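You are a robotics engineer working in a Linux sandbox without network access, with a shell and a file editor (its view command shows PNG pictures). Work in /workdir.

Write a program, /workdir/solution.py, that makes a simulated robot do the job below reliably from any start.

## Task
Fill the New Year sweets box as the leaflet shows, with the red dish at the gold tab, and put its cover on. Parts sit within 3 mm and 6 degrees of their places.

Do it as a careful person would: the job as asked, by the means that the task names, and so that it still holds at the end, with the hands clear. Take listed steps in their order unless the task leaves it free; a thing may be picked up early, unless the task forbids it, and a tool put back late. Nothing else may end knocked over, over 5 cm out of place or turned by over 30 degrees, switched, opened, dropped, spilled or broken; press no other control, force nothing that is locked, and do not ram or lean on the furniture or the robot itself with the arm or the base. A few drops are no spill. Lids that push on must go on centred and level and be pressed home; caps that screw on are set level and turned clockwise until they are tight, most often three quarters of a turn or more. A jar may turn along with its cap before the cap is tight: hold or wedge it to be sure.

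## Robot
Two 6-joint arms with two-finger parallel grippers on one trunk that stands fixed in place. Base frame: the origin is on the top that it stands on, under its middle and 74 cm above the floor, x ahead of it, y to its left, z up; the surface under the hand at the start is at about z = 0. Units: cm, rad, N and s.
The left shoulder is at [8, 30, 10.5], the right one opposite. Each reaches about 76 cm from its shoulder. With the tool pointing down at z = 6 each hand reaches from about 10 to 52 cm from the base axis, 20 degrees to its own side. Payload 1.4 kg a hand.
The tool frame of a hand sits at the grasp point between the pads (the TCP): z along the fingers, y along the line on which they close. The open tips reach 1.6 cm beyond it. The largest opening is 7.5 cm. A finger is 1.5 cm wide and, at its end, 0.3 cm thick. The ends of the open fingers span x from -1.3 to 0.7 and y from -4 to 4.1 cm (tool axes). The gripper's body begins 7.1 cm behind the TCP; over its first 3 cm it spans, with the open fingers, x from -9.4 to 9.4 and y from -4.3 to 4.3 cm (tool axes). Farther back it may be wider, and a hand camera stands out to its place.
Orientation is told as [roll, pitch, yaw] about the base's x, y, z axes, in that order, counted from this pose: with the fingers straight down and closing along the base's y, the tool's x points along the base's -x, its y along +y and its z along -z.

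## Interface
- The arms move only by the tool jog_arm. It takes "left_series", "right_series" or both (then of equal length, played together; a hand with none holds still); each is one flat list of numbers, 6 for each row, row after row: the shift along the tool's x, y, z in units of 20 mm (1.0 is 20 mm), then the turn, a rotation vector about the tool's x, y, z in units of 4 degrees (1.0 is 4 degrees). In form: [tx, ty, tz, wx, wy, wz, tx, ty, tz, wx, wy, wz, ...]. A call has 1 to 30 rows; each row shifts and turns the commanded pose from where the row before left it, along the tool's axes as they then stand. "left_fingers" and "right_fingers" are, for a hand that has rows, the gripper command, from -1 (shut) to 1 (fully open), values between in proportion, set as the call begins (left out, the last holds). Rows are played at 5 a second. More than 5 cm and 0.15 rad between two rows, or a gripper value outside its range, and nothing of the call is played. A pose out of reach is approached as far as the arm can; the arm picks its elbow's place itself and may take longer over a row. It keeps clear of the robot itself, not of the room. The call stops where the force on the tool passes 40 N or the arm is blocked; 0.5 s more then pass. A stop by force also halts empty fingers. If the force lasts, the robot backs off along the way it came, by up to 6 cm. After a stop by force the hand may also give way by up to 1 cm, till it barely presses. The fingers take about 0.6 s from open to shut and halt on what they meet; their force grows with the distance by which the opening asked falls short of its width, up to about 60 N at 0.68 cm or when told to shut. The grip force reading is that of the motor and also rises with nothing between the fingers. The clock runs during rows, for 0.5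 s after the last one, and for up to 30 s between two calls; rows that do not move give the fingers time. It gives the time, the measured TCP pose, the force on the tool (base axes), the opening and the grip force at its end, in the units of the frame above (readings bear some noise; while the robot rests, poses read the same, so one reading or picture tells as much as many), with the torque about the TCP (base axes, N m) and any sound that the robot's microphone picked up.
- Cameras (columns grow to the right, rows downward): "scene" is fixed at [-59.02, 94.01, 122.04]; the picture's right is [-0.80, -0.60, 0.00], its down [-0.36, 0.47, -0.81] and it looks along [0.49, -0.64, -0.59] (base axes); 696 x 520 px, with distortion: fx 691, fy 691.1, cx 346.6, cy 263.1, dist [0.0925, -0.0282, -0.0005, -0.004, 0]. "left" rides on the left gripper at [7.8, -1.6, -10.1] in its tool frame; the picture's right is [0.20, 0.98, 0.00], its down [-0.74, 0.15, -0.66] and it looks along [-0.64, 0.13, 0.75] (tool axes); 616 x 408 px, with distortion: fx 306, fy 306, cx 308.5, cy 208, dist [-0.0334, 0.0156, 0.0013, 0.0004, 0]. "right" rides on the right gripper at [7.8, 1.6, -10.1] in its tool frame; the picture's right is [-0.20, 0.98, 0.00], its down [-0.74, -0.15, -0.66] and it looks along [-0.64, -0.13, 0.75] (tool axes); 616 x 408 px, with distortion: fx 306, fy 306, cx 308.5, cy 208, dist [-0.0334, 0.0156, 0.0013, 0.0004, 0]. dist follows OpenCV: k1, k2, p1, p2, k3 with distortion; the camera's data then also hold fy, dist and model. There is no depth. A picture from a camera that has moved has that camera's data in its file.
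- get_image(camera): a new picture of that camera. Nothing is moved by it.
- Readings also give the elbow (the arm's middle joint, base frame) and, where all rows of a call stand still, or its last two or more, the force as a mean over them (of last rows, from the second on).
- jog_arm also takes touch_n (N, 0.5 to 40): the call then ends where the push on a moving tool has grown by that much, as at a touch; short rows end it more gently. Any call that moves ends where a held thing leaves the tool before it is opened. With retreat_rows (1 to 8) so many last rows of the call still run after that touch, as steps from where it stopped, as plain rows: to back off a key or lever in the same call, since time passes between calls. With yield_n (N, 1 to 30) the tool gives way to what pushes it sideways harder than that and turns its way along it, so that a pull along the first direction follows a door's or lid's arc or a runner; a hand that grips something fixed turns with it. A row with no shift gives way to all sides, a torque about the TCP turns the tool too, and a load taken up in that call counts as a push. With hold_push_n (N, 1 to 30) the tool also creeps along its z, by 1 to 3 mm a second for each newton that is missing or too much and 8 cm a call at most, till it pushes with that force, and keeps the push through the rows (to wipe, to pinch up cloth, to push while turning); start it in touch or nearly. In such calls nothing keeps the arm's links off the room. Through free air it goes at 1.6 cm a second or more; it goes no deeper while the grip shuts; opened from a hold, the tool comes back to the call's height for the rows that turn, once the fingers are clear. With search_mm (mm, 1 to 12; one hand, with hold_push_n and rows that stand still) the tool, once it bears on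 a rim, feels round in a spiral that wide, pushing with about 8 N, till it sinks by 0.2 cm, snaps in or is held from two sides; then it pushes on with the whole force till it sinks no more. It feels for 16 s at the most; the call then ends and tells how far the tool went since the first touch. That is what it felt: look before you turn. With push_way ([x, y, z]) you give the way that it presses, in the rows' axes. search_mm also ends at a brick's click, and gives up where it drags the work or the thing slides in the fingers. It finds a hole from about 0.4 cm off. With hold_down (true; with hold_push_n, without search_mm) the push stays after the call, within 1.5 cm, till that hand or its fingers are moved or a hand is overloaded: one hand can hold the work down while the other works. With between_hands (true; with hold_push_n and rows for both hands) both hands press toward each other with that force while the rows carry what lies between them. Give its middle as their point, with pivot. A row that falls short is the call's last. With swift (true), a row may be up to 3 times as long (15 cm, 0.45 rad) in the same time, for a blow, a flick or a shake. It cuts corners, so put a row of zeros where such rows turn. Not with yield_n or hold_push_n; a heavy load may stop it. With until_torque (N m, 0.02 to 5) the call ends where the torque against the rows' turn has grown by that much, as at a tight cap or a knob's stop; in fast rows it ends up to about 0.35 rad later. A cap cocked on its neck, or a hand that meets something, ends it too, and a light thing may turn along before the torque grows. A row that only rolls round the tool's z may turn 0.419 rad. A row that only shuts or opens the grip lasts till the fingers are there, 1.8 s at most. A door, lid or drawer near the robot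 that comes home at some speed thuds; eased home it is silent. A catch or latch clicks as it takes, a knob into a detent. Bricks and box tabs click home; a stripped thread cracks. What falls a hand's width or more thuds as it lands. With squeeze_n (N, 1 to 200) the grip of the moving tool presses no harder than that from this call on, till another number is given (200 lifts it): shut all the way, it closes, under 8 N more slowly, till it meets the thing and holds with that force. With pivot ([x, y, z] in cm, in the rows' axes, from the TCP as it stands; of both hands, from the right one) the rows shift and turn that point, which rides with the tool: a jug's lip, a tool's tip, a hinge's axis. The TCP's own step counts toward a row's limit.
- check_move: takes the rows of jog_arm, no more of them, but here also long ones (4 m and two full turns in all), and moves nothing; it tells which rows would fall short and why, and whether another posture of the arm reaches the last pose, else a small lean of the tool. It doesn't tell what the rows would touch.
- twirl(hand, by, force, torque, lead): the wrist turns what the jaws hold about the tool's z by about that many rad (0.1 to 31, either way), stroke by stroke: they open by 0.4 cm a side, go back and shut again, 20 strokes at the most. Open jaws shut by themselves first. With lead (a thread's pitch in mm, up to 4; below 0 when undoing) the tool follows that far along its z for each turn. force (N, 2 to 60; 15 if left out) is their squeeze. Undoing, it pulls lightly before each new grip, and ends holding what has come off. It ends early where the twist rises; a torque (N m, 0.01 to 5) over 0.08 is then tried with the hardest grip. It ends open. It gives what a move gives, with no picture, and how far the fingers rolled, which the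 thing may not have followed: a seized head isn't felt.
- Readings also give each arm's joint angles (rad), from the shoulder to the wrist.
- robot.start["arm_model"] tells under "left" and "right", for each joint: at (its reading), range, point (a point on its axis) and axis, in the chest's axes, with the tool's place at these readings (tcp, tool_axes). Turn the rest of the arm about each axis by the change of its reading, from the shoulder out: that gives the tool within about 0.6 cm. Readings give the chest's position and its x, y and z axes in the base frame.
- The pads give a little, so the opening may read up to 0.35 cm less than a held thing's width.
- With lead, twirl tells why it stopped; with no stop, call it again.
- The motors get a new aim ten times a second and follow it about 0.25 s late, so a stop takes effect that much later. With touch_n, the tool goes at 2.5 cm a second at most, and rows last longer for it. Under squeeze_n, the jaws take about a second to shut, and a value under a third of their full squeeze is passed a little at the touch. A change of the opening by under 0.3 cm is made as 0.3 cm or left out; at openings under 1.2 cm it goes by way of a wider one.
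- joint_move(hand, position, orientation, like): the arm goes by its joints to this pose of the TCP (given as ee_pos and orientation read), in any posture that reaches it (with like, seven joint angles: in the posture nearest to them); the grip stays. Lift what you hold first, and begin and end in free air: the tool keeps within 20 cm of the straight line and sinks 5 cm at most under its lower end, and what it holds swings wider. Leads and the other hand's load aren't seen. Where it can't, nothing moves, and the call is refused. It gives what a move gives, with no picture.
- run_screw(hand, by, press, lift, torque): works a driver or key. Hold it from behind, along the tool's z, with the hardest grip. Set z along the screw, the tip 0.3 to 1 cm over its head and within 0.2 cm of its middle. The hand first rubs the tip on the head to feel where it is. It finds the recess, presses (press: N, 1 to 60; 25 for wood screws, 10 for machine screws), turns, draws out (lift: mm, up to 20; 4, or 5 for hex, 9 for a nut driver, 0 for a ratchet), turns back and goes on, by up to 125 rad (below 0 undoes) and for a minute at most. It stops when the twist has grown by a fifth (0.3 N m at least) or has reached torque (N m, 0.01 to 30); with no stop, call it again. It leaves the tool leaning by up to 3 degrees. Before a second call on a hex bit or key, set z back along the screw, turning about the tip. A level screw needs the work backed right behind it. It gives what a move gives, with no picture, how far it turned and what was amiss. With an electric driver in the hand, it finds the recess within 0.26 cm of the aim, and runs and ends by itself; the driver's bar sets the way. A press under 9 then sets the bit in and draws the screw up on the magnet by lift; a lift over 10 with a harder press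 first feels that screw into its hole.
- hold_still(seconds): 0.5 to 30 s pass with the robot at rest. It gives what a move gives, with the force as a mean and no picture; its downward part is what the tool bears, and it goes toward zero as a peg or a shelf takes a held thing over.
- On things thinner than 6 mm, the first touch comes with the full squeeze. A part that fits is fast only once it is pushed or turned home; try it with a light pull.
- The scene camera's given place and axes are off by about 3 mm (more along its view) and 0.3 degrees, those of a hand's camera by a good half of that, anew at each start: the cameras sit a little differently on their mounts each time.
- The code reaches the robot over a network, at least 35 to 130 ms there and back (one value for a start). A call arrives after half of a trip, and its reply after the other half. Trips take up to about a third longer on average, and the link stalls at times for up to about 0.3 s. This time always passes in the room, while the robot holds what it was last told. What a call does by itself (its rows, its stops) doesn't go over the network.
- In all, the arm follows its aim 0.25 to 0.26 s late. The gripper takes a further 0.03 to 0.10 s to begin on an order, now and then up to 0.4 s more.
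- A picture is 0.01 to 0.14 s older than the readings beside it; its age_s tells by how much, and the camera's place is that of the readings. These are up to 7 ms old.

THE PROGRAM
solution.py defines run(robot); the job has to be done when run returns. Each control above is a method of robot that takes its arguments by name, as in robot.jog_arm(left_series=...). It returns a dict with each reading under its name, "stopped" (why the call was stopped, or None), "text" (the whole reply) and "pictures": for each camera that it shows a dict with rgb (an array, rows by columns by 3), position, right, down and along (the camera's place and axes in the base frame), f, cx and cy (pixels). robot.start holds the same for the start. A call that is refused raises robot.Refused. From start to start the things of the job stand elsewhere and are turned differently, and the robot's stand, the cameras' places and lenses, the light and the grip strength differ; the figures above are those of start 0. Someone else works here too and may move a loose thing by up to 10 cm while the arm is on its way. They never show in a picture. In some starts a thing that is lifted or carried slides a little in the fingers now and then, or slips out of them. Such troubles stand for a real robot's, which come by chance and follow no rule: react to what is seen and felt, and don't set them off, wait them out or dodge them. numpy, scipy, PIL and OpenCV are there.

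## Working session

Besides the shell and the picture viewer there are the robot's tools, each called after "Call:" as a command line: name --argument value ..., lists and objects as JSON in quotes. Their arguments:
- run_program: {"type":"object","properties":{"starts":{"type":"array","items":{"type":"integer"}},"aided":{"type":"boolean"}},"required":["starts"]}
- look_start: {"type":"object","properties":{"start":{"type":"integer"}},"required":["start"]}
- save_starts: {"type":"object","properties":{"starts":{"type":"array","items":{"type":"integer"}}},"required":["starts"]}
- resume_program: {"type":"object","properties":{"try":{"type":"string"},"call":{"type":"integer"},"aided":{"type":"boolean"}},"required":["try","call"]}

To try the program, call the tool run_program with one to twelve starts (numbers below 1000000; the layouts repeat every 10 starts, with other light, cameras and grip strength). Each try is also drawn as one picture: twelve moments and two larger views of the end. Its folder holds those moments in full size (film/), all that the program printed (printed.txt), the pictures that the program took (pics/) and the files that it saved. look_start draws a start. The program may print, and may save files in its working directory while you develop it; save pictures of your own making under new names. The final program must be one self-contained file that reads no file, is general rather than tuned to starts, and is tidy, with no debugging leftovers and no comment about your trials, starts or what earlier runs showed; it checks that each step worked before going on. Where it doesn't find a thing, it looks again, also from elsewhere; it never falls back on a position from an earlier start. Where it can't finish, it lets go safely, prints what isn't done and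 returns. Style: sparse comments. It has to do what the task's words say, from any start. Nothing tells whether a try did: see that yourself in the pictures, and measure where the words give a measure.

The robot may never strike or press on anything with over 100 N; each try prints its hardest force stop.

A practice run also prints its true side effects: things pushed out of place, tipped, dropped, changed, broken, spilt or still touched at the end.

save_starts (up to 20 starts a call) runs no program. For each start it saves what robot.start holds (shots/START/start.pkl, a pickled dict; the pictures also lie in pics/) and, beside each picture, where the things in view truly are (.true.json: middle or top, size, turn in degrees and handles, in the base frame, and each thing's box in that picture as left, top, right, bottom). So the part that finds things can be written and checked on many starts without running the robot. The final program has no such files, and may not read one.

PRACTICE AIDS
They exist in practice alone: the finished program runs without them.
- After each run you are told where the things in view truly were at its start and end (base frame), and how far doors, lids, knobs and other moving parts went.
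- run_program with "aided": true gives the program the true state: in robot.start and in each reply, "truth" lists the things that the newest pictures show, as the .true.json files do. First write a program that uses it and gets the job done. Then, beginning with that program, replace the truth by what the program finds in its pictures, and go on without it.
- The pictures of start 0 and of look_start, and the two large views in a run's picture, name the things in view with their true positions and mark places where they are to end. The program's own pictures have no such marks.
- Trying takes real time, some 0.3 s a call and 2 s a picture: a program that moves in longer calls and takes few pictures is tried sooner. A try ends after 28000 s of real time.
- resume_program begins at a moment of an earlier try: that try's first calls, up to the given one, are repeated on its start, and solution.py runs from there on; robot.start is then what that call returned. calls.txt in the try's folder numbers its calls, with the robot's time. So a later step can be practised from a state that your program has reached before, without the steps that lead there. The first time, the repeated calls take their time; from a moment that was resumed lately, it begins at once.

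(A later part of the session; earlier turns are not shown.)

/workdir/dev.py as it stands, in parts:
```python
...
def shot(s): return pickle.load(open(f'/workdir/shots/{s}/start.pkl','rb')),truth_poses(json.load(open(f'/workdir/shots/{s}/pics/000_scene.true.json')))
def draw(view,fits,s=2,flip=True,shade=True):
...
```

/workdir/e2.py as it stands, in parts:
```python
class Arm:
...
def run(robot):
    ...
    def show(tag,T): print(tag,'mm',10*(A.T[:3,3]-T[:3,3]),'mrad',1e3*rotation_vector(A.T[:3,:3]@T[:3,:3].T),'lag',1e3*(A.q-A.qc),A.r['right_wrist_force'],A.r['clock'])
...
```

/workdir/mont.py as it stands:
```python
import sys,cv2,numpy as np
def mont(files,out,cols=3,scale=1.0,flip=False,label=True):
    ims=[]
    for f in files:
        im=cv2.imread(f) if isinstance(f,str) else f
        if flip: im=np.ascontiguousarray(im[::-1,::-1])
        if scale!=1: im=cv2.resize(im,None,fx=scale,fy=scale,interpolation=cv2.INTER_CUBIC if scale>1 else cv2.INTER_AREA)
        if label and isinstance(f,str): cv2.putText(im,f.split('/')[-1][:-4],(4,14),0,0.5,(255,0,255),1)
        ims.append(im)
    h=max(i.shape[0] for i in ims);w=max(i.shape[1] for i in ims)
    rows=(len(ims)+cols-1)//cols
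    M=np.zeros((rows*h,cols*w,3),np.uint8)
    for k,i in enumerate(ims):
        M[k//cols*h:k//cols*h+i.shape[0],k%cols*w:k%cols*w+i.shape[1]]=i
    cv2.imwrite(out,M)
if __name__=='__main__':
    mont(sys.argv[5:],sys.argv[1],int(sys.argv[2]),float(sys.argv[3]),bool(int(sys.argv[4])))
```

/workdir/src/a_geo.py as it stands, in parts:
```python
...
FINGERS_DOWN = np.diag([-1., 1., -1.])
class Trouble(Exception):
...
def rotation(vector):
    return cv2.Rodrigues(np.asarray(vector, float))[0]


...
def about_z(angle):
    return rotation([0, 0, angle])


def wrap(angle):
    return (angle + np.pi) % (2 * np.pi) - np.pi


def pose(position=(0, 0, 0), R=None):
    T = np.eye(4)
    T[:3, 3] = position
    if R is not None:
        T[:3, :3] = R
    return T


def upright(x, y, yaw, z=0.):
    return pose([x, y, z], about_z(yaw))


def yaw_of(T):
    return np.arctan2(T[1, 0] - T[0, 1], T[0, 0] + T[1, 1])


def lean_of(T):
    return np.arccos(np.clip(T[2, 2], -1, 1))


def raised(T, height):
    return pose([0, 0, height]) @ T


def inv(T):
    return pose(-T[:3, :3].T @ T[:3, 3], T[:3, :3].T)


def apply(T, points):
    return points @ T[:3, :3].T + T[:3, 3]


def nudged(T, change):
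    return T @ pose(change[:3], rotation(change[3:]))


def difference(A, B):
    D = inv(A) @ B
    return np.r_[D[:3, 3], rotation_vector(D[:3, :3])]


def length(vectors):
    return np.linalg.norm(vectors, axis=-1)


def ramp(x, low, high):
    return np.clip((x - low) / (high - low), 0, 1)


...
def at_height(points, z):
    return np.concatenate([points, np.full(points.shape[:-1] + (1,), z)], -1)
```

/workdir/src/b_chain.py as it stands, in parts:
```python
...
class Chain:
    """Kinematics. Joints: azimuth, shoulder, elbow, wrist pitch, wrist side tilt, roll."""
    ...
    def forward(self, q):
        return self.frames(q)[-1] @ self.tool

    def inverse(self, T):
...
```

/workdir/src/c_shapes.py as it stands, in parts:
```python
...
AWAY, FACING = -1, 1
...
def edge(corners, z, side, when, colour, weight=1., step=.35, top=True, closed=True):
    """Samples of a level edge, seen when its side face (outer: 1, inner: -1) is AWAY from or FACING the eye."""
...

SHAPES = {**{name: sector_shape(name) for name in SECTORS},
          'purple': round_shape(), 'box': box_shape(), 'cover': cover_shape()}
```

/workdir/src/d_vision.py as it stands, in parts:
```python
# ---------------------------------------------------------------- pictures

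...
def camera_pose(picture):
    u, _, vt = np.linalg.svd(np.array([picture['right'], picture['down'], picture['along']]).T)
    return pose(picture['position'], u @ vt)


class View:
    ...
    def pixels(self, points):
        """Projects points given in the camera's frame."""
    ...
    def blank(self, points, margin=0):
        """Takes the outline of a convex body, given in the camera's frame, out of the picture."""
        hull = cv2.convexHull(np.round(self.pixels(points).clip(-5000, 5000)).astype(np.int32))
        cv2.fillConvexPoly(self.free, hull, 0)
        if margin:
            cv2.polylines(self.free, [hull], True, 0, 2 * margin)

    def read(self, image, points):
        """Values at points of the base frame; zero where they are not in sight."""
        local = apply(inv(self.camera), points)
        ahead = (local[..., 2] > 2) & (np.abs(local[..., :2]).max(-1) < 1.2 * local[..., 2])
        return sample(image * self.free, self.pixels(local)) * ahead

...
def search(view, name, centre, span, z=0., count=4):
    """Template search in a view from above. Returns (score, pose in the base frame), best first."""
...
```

```bash
cd /workdir && cat > src/b_hand.py <<'E'
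# Sections of a finger in tool axes: z, back x, front x, thickness at the back and at the front.
FINGER = np.array([[1.6, -.5, .9, .25, .25], [-1.27, -2.75, .78, .4, .66], [-5.45, -6.2, .75, .9, 2.4], [-7.1, -9.4, .75, 1.2, 2.4]])
BITE = np.array([-.1, 0, .9])
FULL_OPENING = 7.5
BODY = np.array([*itertools.product((-9.4, -4, 1.5), (-5, 0, 5), (-7.1, -10)),
                 *itertools.product((-11, -4.4, 2), (-4, 4), (-14, -19)),
                 *itertools.product((6.8, 10), (0, 3.4), (-9, -12.5))])


def finger_sections(opening, side):
    return np.array([[[back, side * opening / 2, z], [front, side * opening / 2, z],
                      [front, side * (opening / 2 + thick), z], [back, side * (opening / 2 + thin), z]]
                     for z, back, front, thin, thick in FINGER])


def hand_points(opening):
    points = [BODY]
    for side in (1, -1):
        sections = finger_sections(opening, side)
        points += [a + (b - a) * share for a, b in zip(sections, sections[1:]) for share in np.linspace(0, 1, 6)]
    return np.vstack(points)


class Arm:
    """Moves one arm. Joint vectors are motor readings; poses are corrected by offsets and shift."""

    def __init__(self, robot, side):
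        self.robot, self.side = robot, side
        self.chain = Chain(robot.start, side)
        self.offsets, self.shift, self.lag = np.zeros(6), np.zeros(3), np.zeros(6)
        self.note(robot.start)
        self.aim = self.q

    def note(self, reply):
        roll, pitch, yaw = reply[self.side + '_orientation']
        R = about_z(yaw) @ rotation([0, pitch, 0]) @ rotation([roll, 0, 0]) @ FINGERS_DOWN
        self.reading = pose(reply[self.side + '_ee_pos'], R)
        q = self.chain.inverse(self.reading)
        self.q = np.array(reply[self.side + '_joint angles'])[[0, 1, 3, 4, 5, 6]] if q is None else q
        self.opening = reply[self.side + '_opening']
        self.reply = reply  #dbg

    @property
    def base(self):
        return self.chain.points[0][:2] + self.shift[:2]

    def polar(self, point):
        x, y = point[:2] - self.base
        return np.hypot(x, y), np.arctan2(y, x)

    def cartesian(self, radius, azimuth, z):
        return np.r_[self.base + radius * np.array([np.cos(azimuth), np.sin(azimuth)]), z]

    def tool(self, q=None):
        return pose(self.shift) @ self.chain.forward((self.q if q is None else q) + self.offsets)

    def joints(self, T, margin=.03):
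        q = self.chain.inverse(pose(-self.shift) @ T)
        if q is None or self.chain.margin(q - self.offsets) < margin:
            return None
        return q - self.offsets

    def series(self, path, start):
        poses = [self.chain.forward(q) for q in [start, *path]]
        steps = np.array([difference(a, b) for a, b in zip(poses, poses[1:])])
        return {self.side + '_series': (steps / ([2] * 3 + [np.radians(4)] * 3)).ravel().tolist()}

    def can_follow(self, path):
        coarse = path[::-1][::len(path) // 30 + 1][::-1]
        return 'every row is in reach' in self.robot.check_move(**self.series(coarse, self.aim))

    def play(self, path, pace=3., **options):
        """Follows the joint vectors and comes to rest. Returns False if the arm was stopped or fell short."""
        rows = []
        for a, b in zip([self.aim, *path], path):
            step = difference(self.chain.forward(a), self.chain.forward(b))
            count = int(max(length(step[:3]) / pace, length(step[3:]) / .125, np.abs(b - a).max() / .125)) + 1
            rows += [a + (b - a) * (i + 1) / count for i in range(count)]
        rows.append(rows[-1])
        for first in range(0, len(rows), 30):
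            part = rows[first:first + 30]
            reply = self.robot.jog_arm(**self.series(part, self.aim), **options)
            self.note(reply)
            if reply['stopped'] or any('out of reach' in key for key in reply):
                debug('STOP', reply['stopped'], [(k, reply[k]) for k in reply if 'reach' in k], self.tool()[:3, 3])  #dbg
                self.aim = self.q
                return False
            self.aim = part[-1]
        return True

    def grip(self, opening):
        command = 2 * opening / FULL_OPENING - 1
        return self.play([self.aim] * 4, **{self.side + '_fingers': command})

    def reach(self, T):
        q = self.joints(T, .005)
        if q is None:
            raise Trouble('a pose is out of reach')
        return q

    def arrive(self, T, tolerance=.08, tries=4):
        """Comes down on T, every joint always from the same side, so that friction's lag repeats and is learnt."""
        q = self.reach(T)
        run_up = self.reach(raised(T, .8)) - q
        run_up[1:4] = np.sign(run_up[1:4]) * np.maximum(np.abs(run_up[1:4]), .018)
        run_up[[0, 4, 5]] = .016
        for _ in range(tries):
            if not self.play([q + run_up - self.lag] * 2 + [q - self.lag]):
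                return False
            miss = self.tool()[:3, 3] - T[:3, 3]
            self.lag = np.clip(self.lag + .75 * (self.q - q), -.06, .06)
            debug('  arrive', miss * 10, self.lag * 1e3)  #dbg
            if length(miss * [1, 1, .4]) < tolerance:
                break
        return True

    def lower(self, T, step=.8):
        """Goes down to T in short steps. Returns how far above T the tool stayed."""
        height = self.tool()[2, 3] - T[2, 3]
        for rest in np.linspace(height, 0, int(abs(height) / step) + 2)[1:]:
            goal = raised(T, rest)
            q = self.reach(goal)
            free = self.play([q - self.lag], pace=.5)
            miss = self.tool()[:3, 3] - goal[:3, 3]
            debug('  lower', round(rest, 2), miss * 10, self.reply[self.side + '_wrist_force'], self.opening)  #dbg
            if not free or miss[2] > .4:
                break
            self.lag = self.lag + .4 * (self.q - q) * (rest > 0)
        return self.tool()[2, 3] - T[2, 3]

    def rise(self, height):
        start = self.tool()
        path = [self.joints(raised(start, h), .005) for h in np.linspace(0, height, int(height) + 2)[1:]]
        path = list(itertools.takewhile(lambda q: q is not None, path))
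        return bool(path) and self.play([q - self.lag * [1, 0, 0, 0, 1, 1] for q in path])


E
cat > src/e_world.py <<'E'
# ---------------------------------------------------------------- what stands where

LEAFLET_WIDTH, LEAFLET_HEIGHT, LEAFLET_DEPTH = 42., 26.5, 19.3
MODEL_ERROR = np.diag(np.square([.07, .07, .07, .004, .004, .008]))
CALIBRATION_SPREAD = np.r_[[.08] * 6, [3.] * 3, [.15] * 3, [.003] * 3]


def find_leaflet(view):
    """Pose of the middle of the standing leaflet's front foot, or None."""
    paper = np.log((view.image[..., 2] + .02) / (view.image[..., 0] + .02)).clip(0, .25) * ramp(view.hsv[..., 2], .45, .7)
    paper = cv2.GaussianBlur(paper, (0, 0), 1.5)
    slant = np.array([LEAFLET_DEPTH / 2, 0, LEAFLET_HEIGHT])
    rings = []
    for grow in (-.9, 1.2):
        y, h = LEAFLET_WIDTH / 2 + grow, grow / length(slant)
        ring = edge(np.array([[-y, -h * 30], [y, -h * 30], [y, 30 + h * 30], [-y, 30 + h * 30]]), 0, 1, AWAY, '', step=3.5)['point']
        rings.append(ring[:, :1] * [0, 1, 0] + ring[:, 1:2] / 30 * slant)
    feet = at_height(np.mgrid[35:80:1., -65:45:1.].reshape(2, -1).T, 0)
    best = (.03, None)
    for yaw in np.radians(np.arange(-40, 41, 4)):
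        inner, outer = [view.read(paper, feet[:, None] + ring @ about_z(yaw).T).mean(1) for ring in rings]
        i = (inner - outer).argmax()
        best = max(best, (inner[i] - outer[i], upright(*feet[i, :2], yaw)), key=lambda found: found[0])
    debug('leaflet', best[0])  #dbg
    return best[1]


def leaflet_clearance(points):
    x, y, z = points.T
    lean = np.arctan2(LEAFLET_DEPTH / 2, LEAFLET_HEIGHT)
    faces = (np.abs(x - LEAFLET_DEPTH / 2) - LEAFLET_DEPTH / 2) * np.cos(lean) + z * np.sin(lean)
    return np.maximum(faces, np.abs(y) - LEAFLET_WIDTH / 2).min()


def standing(T, covariance, z):
    """The measured pose T, drawn toward standing level at the height z."""
    bound = [2, 3, 4]
    miss = difference(T, upright(*T[:2, 3], yaw_of(T), z))[bound]
    both = covariance[np.ix_(bound, bound)] + np.diag(np.square([.1, .005, .005]))
    return nudged(T, covariance[:, bound] @ np.linalg.solve(both, miss))


class Stay:
    """A thing's time at one place on the table, with its sightings by the hand camera."""

    def __init__(self, place, anchor=None):
        self.place, self.anchor, self.sightings = np.r_[place[:2, 3], yaw_of(place)], anchor, []


class World:
    """Keeps the things' poses and calibrates the arm on them."""

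    def __init__(self, robot, arm):
        self.robot, self.arm = robot, arm
        self.given_mount = inv(arm.reading) @ camera_pose(robot.start['pictures'][arm.side])
        self.mount_error = np.zeros(6)
        self.poses, self.stays, self.history, self.in_box = {}, {}, [], {}
        self.sure, self.tab_seen, self.pictures = set(), False, 0
        self.held, self.in_hand, self.leaflet = None, None, None

    @property
    def mount(self):
        return nudged(self.given_mount, self.mount_error)

    def overview(self, names):
        """Rough places from the scene camera."""
        picture = self.robot.get_image(camera='scene')['pictures']['scene']
        view = View(picture, camera_pose(picture))
        log_view(view, None, {})  #dbg
        if self.leaflet is None:
            self.leaflet = find_leaflet(view)
        for name in names:
            for score, place in search(view, name, (30, -28), (36, 62), count=1):
                if score > .82:
                    self.poses[name] = place
                    self.stays[name] = Stay(place, anchor=place[:2, 3].copy())

    def clearance(self, points, without=()):
        gaps = [points[:, 2].min()]
        gaps += [SHAPES[name].clearance(apply(inv(place), points)) for name, place in self.poses.items()
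                 if name not in without and name != self.held]
        if self.leaflet is not None:
            gaps.append(leaflet_clearance(apply(inv(self.leaflet), points)) - 1.2)
        return min(gaps)

    def hand_view(self):
        picture = self.robot.get_image(camera=self.arm.side)['pictures'][self.arm.side]
        q = self.arm.chain.inverse(camera_pose(picture) @ inv(self.given_mount))
        q = self.arm.q if q is None else q
        view = View(picture, self.arm.tool(q) @ self.mount)
        view.free[-82:] = 0
        for side in (1, -1):
            sections = apply(inv(self.mount), finger_sections(self.arm.opening, side))
            for lower, upper, margin in zip(sections, sections[1:], (4, 7, 10)):
                view.blank(np.vstack([lower, upper]), margin)
        return view, q

    def fit(self, view, name, place, **options):
        local = inv(view.camera)
        others = [(SHAPES[other], local @ T) for other, T in self.poses.items()
                  if other != name and (other in self.sure or other == self.held)]
        return Fit(view, SHAPES[name], local @ place, others, **options)

    def is_level(self, view, fit, z):
        T, slack = view.camera @ fit.pose, 1 if self.pictures > 4 else 5
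        return lean_of(T) < .07 * slack and abs(T[2, 3] - z) < (.3 + .03 * length(fit.pose[:3, 3])) * slack

    def recognise(self, view, name, wanted):
        """The fit of a thing near its last place or, failing that, anywhere near; None if it does not show."""
        fits, last = [], self.poses.get(name)
        if name in self.sure and self.pictures > 3:
            fits.append(self.fit(view, name, last, spread=(1, 1, .4, .03, .03, .15), reach=.7))
            if fits[0].quality > .6 and fits[0].count > 30:
                return fits[0]
            if fits[0].expected < 70 and not wanted:
                return None
        if last is None or name not in self.sure:
            centre, span = apply(view.camera, np.array([0, 0, 1.2 * view.camera[2, 3]]))[:2], 28
        else:
            centre, span = last[:2, 3], 13
        for _, place in search(view, name, centre, span):
            for turned in self.turns(view, name, place):
                fit = self.fit(view, name, turned, spread=(3, 3, 3, .1, .1, .3) if self.pictures < 5 else (2, 2, .6, .04, .04, .3),
                               reach=1.8 if name == 'box' else 1.2)
                if self.is_level(view, fit, 0):
                    fits.append(fit)
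        best = max(fits, key=lambda fit: fit.quality * fit.count, default=None)
        return best if best and best.quality > .5 and best.count > 45 else None

    def turns(self, view, name, place):
        if name != 'box':
            return [place]
        known = yaw_of(self.poses['box']) if 'box' in self.sure else 0
        return [upright(*place[:2, 3], known + turn) for turn in np.radians([0, 15, -15, 30])]

    def look(self, wanted=()):
        """Takes a hand picture and updates what it shows. Returns the poses as measured in this picture."""
        view, q = self.hand_view()
        self.pictures += 1
        fits = {}
        for name in dict.fromkeys([*wanted, *SHAPES]):
            fit = self.recognise(view, name, name in wanted)
            if fit:
                fits[name] = fit
                self.record(view, q, name, fit)
        self.calibrate()
        view.camera = self.arm.tool(q) @ self.mount
        if 'box' in fits and not self.tab_seen:
            self.seek_tab(view, fits['box'])
        log_view(view, q, fits, self)  #dbg
        return {name: standing(view.camera @ fit.pose, fit.covariance, 0) for name, fit in fits.items()}

    def record(self, view, q, name, fit):
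        place, stay = standing(view.camera @ fit.pose, fit.covariance, 0), self.stays.get(name)
        moved = length(place[:2, 3] - stay.place[:2]) if stay else np.inf
        if stay and not stay.sightings:
            stay = Stay(place, stay.anchor if moved < 7 else None)
        elif moved > (.045 * length(fit.pose[:3, 3]) if self.pictures > 4 else 8):
            stay = Stay(place)
        if not stay.sightings:
            self.history.append(stay)
        self.stays[name], self.poses[name] = stay, place
        self.sure.add(name)
        seen = fit.pose
        covariance = fit.covariance + MODEL_ERROR * (length(seen[:3, 3]) / 20) ** 2
        stay.sightings.append((q, seen, np.linalg.inv(np.linalg.cholesky(covariance)), SYMMETRY[name]))

    def seek_tab(self, view, fit):
        box = view.camera @ fit.pose
        patch = np.mgrid[13.9:14.9:.3, -1.2:1.3:.4].reshape(2, -1).T
        gold = [view.read(view.map('gold'), apply(box @ upright(0, 0, k * np.pi / 3), at_height(patch, .6))).mean() for k in range(6)]
        debug('tab', np.array(gold))  #dbg
        if max(gold) > .4 and sorted(gold)[-2] < .15:
            stay = self.stays['box']
            stay.place[2] = yaw_of(box) + np.argmax(gold) * np.pi / 3
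            self.poses['box'], self.tab_seen = upright(*stay.place), True

    def calibrate(self):
        """Least squares for joint offsets, base shift, camera mount and the things' places, over all sightings."""
        arm, size = self.arm, 15 + 3 * len(self.history)
        for _ in range(4 if self.pictures < 8 else 2):
            normal, gradient = np.zeros((size, size)), np.zeros(size)
            for i, stay in enumerate(self.history):
                own = np.arange(15 + 3 * i, 18 + 3 * i)
                columns = np.r_[:15, own]
                for q, seen, whiten, symmetry in stay.sightings:
                    miss, slopes = self.sighting_miss(q, seen, upright(*stay.place), symmetry)
                    miss, slopes = whiten @ miss, whiten @ slopes
                    weight = 1 / (1 + miss @ miss / (16 if self.pictures > 4 else 4000))
                    normal[np.ix_(columns, columns)] += weight * slopes.T @ slopes
                    gradient[columns] += weight * slopes.T @ miss
                normal[own, own] += .01
                if stay.anchor is not None:
                    miss = stay.place[:2] - stay.anchor
                    weight = 1 / (1 + miss @ miss / 4)
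                    normal[own[:2], own[:2]] += weight
                    gradient[own[:2]] += weight * miss
            normal[:15, :15] += np.diag(CALIBRATION_SPREAD ** -2)
            gradient[:15] += np.r_[arm.offsets, arm.shift, self.mount_error] / CALIBRATION_SPREAD ** 2
            step = -np.linalg.solve(normal, gradient)
            arm.offsets, arm.shift, self.mount_error = arm.offsets + step[:6], arm.shift + step[6:9], self.mount_error + step[9:15]
            for stay, change in zip(self.history, step[15:].reshape(-1, 3)):
                stay.place += change
        for name, stay in self.stays.items():
            self.poses[name] = upright(*stay.place)

    def sighting_miss(self, q, seen, place, symmetry):
        arm = self.arm
        frames = [pose(arm.shift) @ frame for frame in arm.chain.frames(q + arm.offsets)]
        camera = frames[-1] @ arm.chain.tool @ self.mount
        measured = camera @ seen
        spare = symmetry * round(wrap(yaw_of(measured) - yaw_of(place)) / symmetry)
        place = place @ upright(0, 0, spare)
        joint_axes = np.array([frame[:3, :3] @ axis for frame, axis in zip(frames, arm.chain.axes)])
        joint_points = np.array([apply(frame, point) for frame, point in zip(frames, arm.chain.points)])
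        none, camera_axes = np.zeros((3, 3)), camera[:3, :3].T
        shifts = np.vstack([np.cross(joint_axes, measured[:3, 3] - joint_points), np.eye(3), camera_axes,
                            np.cross(camera_axes, measured[:3, 3] - camera[:3, 3]), -np.diag([1., 1, 0])])
        turns = np.vstack([joint_axes, none, none, camera_axes, -np.diag([0, 0, 1.])])
        return difference(place, measured), np.c_[shifts @ place[:3, :3], turns @ place[:3, :3]].T


E
sed -i "s/^SHAPES = {\*\*{name: sector_shape(name) for name in SECTORS},/SYMMETRY = {**dict.fromkeys(SECTORS, 2 * np.pi), 'box': np.pi \/ 3, 'purple': 1e-3, 'cover': 1e-3}\nSHAPES = {**{name: sector_shape(name) for name in SECTORS},/" src/c_shapes.py
cat > src/z_debug.py <<'E'
import pickle, time
LOG = []
np.set_printoptions(precision=2, suppress=True, linewidth=220)
ROBOT = []
def debug(*a):
    print(*[round(float(x), 2) if isinstance(x, (float, np.floating)) else x for x in a])
def log_view(view, q, fits, w=None):
    e = dict(picture={k: v for k, v in view.picture.items() if k != 'rgb'}, camera=view.camera, q=q)
    e['jpg'] = cv2.imencode('.png', view.picture['rgb'])[1]
    e['fits'] = {n: (f.pose, f.quality, f.count, f.expected) for n, f in fits.items()}
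    if w:
        e.update(opening=w.arm.opening, poses=dict(w.poses), sure=set(w.sure), held=w.held, in_hand=w.in_hand, in_box=dict(w.in_box), cal=np.r_[w.arm.offsets, w.arm.shift, w.mount_error], mount=w.mount, n=w.pictures)
        print('LOOK', len(LOG), 't', w.arm.reply['clock'], 'tcp', w.arm.tool(q)[:3, 3], ' '.join(f'{n}:{f.quality:.2f}/{f.count:.0f}' for n, f in fits.items()))
    LOG.append(e)
    with open('log.pkl', 'ab') as f: pickle.dump(e, f)
E
cat >> dev.py <<'E'
def debug(*a): print(*a)
def log_view(*a): pass
def load(run):
    d=glob.glob(f'/workdir/runs/{run}*')[0] if not run.startswith('/') else run;L=[]
    with open(d+'/log.pkl','rb') as f:
        while True:
            try: e=pickle.load(f)
            except EOFError: break
            e['picture']['rgb']=cv2.imdecode(e.pop('jpg'),1);L.append(e)
    return L
def view_of(e):
    v=View(e['picture'],e['camera'])
    if e['q'] is not None:
        v.free[-82:]=0
        for side in(1,-1):
            S=apply(inv(e['mount']),finger_sections(e['opening'],side))
            for a,b,m in zip(S,S[1:],(4,7,10)): v.blank(np.vstack([a,b]),m)
    return v
E
cat > t1.py <<'E'
from dev import *
for s in range(20):
    st,TP=shot(s);p=st['pictures']['scene'];v=View(p,camera_pose(p));t=time.time()
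    L=find_leaflet(v);b=search(v,'box',(30,-28),(34,58))[0][1]
    print(s,L[:2,3],np.degrees(yaw_of(L)).round(),'boxerr',b[:2,3]-TP['box'][:2,3],round(time.time()-t,1))
E
python3 t1.py | paste - -
```

```text
leaflet 0.0447511	0 [ 61. -28.] 0.0 boxerr [-0.6   2.05] 0.8
leaflet 0.04887683	1 [ 61. -27.] 0.0 boxerr [-0.6   1.83] 0.7
leaflet 0.06692962	2 [43. 10.] 8.0 boxerr [-0.6  1.8] 0.7
leaflet 0.054515745	3 [ 62. -26.] 0.0 boxerr [-0.7  -1.63] 0.7
leaflet 0.058424298	4 [ 57. -29.] 4.0 boxerr [-1.13  0.3 ] 0.7
leaflet 0.051135316	5 [ 62. -29.] 0.0 boxerr [-0.7   0.44] 0.7
leaflet 0.055534832	6 [ 61. -23.] 0.0 boxerr [-0.9   1.61] 0.7
leaflet 0.053186864	7 [ 63. -24.] 0.0 boxerr [0.2  1.22] 0.7
leaflet 0.06273691	8 [ 61. -26.] 0.0 boxerr [-0.28  0.5 ] 0.8
leaflet 0.050003648	9 [ 56. -18.] 0.0 boxerr [-1.2   1.78] 0.7
leaflet 0.09577873	10 [ 61. -29.] 0.0 boxerr [-0.6   0.65] 0.8
leaflet 0.053344835	11 [ 56. -23.] 0.0 boxerr [-1.3   2.53] 0.7
leaflet 0.052420672	12 [ 56. -24.] 4.0 boxerr [-0.6  0.4] 0.7
leaflet 0.04942158	13 [ 61. -27.] 0.0 boxerr [-0.7   1.87] 0.8
leaflet 0.052742608	14 [ 62. -30.] 0.0 boxerr [0.27 1.  ] 0.7
leaflet 0.057290398	15 [ 63. -29.] 0.0 boxerr [-0.7   1.14] 0.7
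leaflet 0.04955274	16 [ 61. -23.] 0.0 boxerr [-1.6  -2.59] 0.7
leaflet 0.040735606	17 [ 60. -23.] 0.0 boxerr [-1.9   2.62] 0.7
leaflet 0.05583305	18 [ 61. -25.] 0.0 boxerr [-0.98 -0.2 ] 0.7
leaflet 0.055313688	19 [ 57. -19.] 0.0 boxerr [-0.5   1.08] 0.7
```

```bash
cd /workdir && cat > t1.py <<'E'
from dev import *
ims=[]
for s,c in ((3,(65.7,-26.6)),(8,(65.7,-26.3)),(2,(65.9,-25)),(5,(65.7,-27.8))):
    st,TP=shot(s);p=st['pictures']['scene'];v=View(p,camera_pose(p))
    im=draw(v,[],2,False,False)
    for x0,x1,col in((-9.65,0,(255,0,0)),(-9.65,9.65,(0,0,255))):
        P=np.array([[x0,-21,0],[x0,21,0],[x1,21,26.5],[x1,-21,26.5]])+[*c,0]
        uv=v.pixels(apply(inv(v.camera),P))*2
        cv2.polylines(im,[np.round(uv).astype(np.int32)],True,col,1)
    ims.append(cv2.getRectSubPix(im,(640,560),tuple(map(float,uv.mean(0)))))
mont(ims,'/tmp/a.png',2)
E
python3 t1.py
```

```text
(no output)
```

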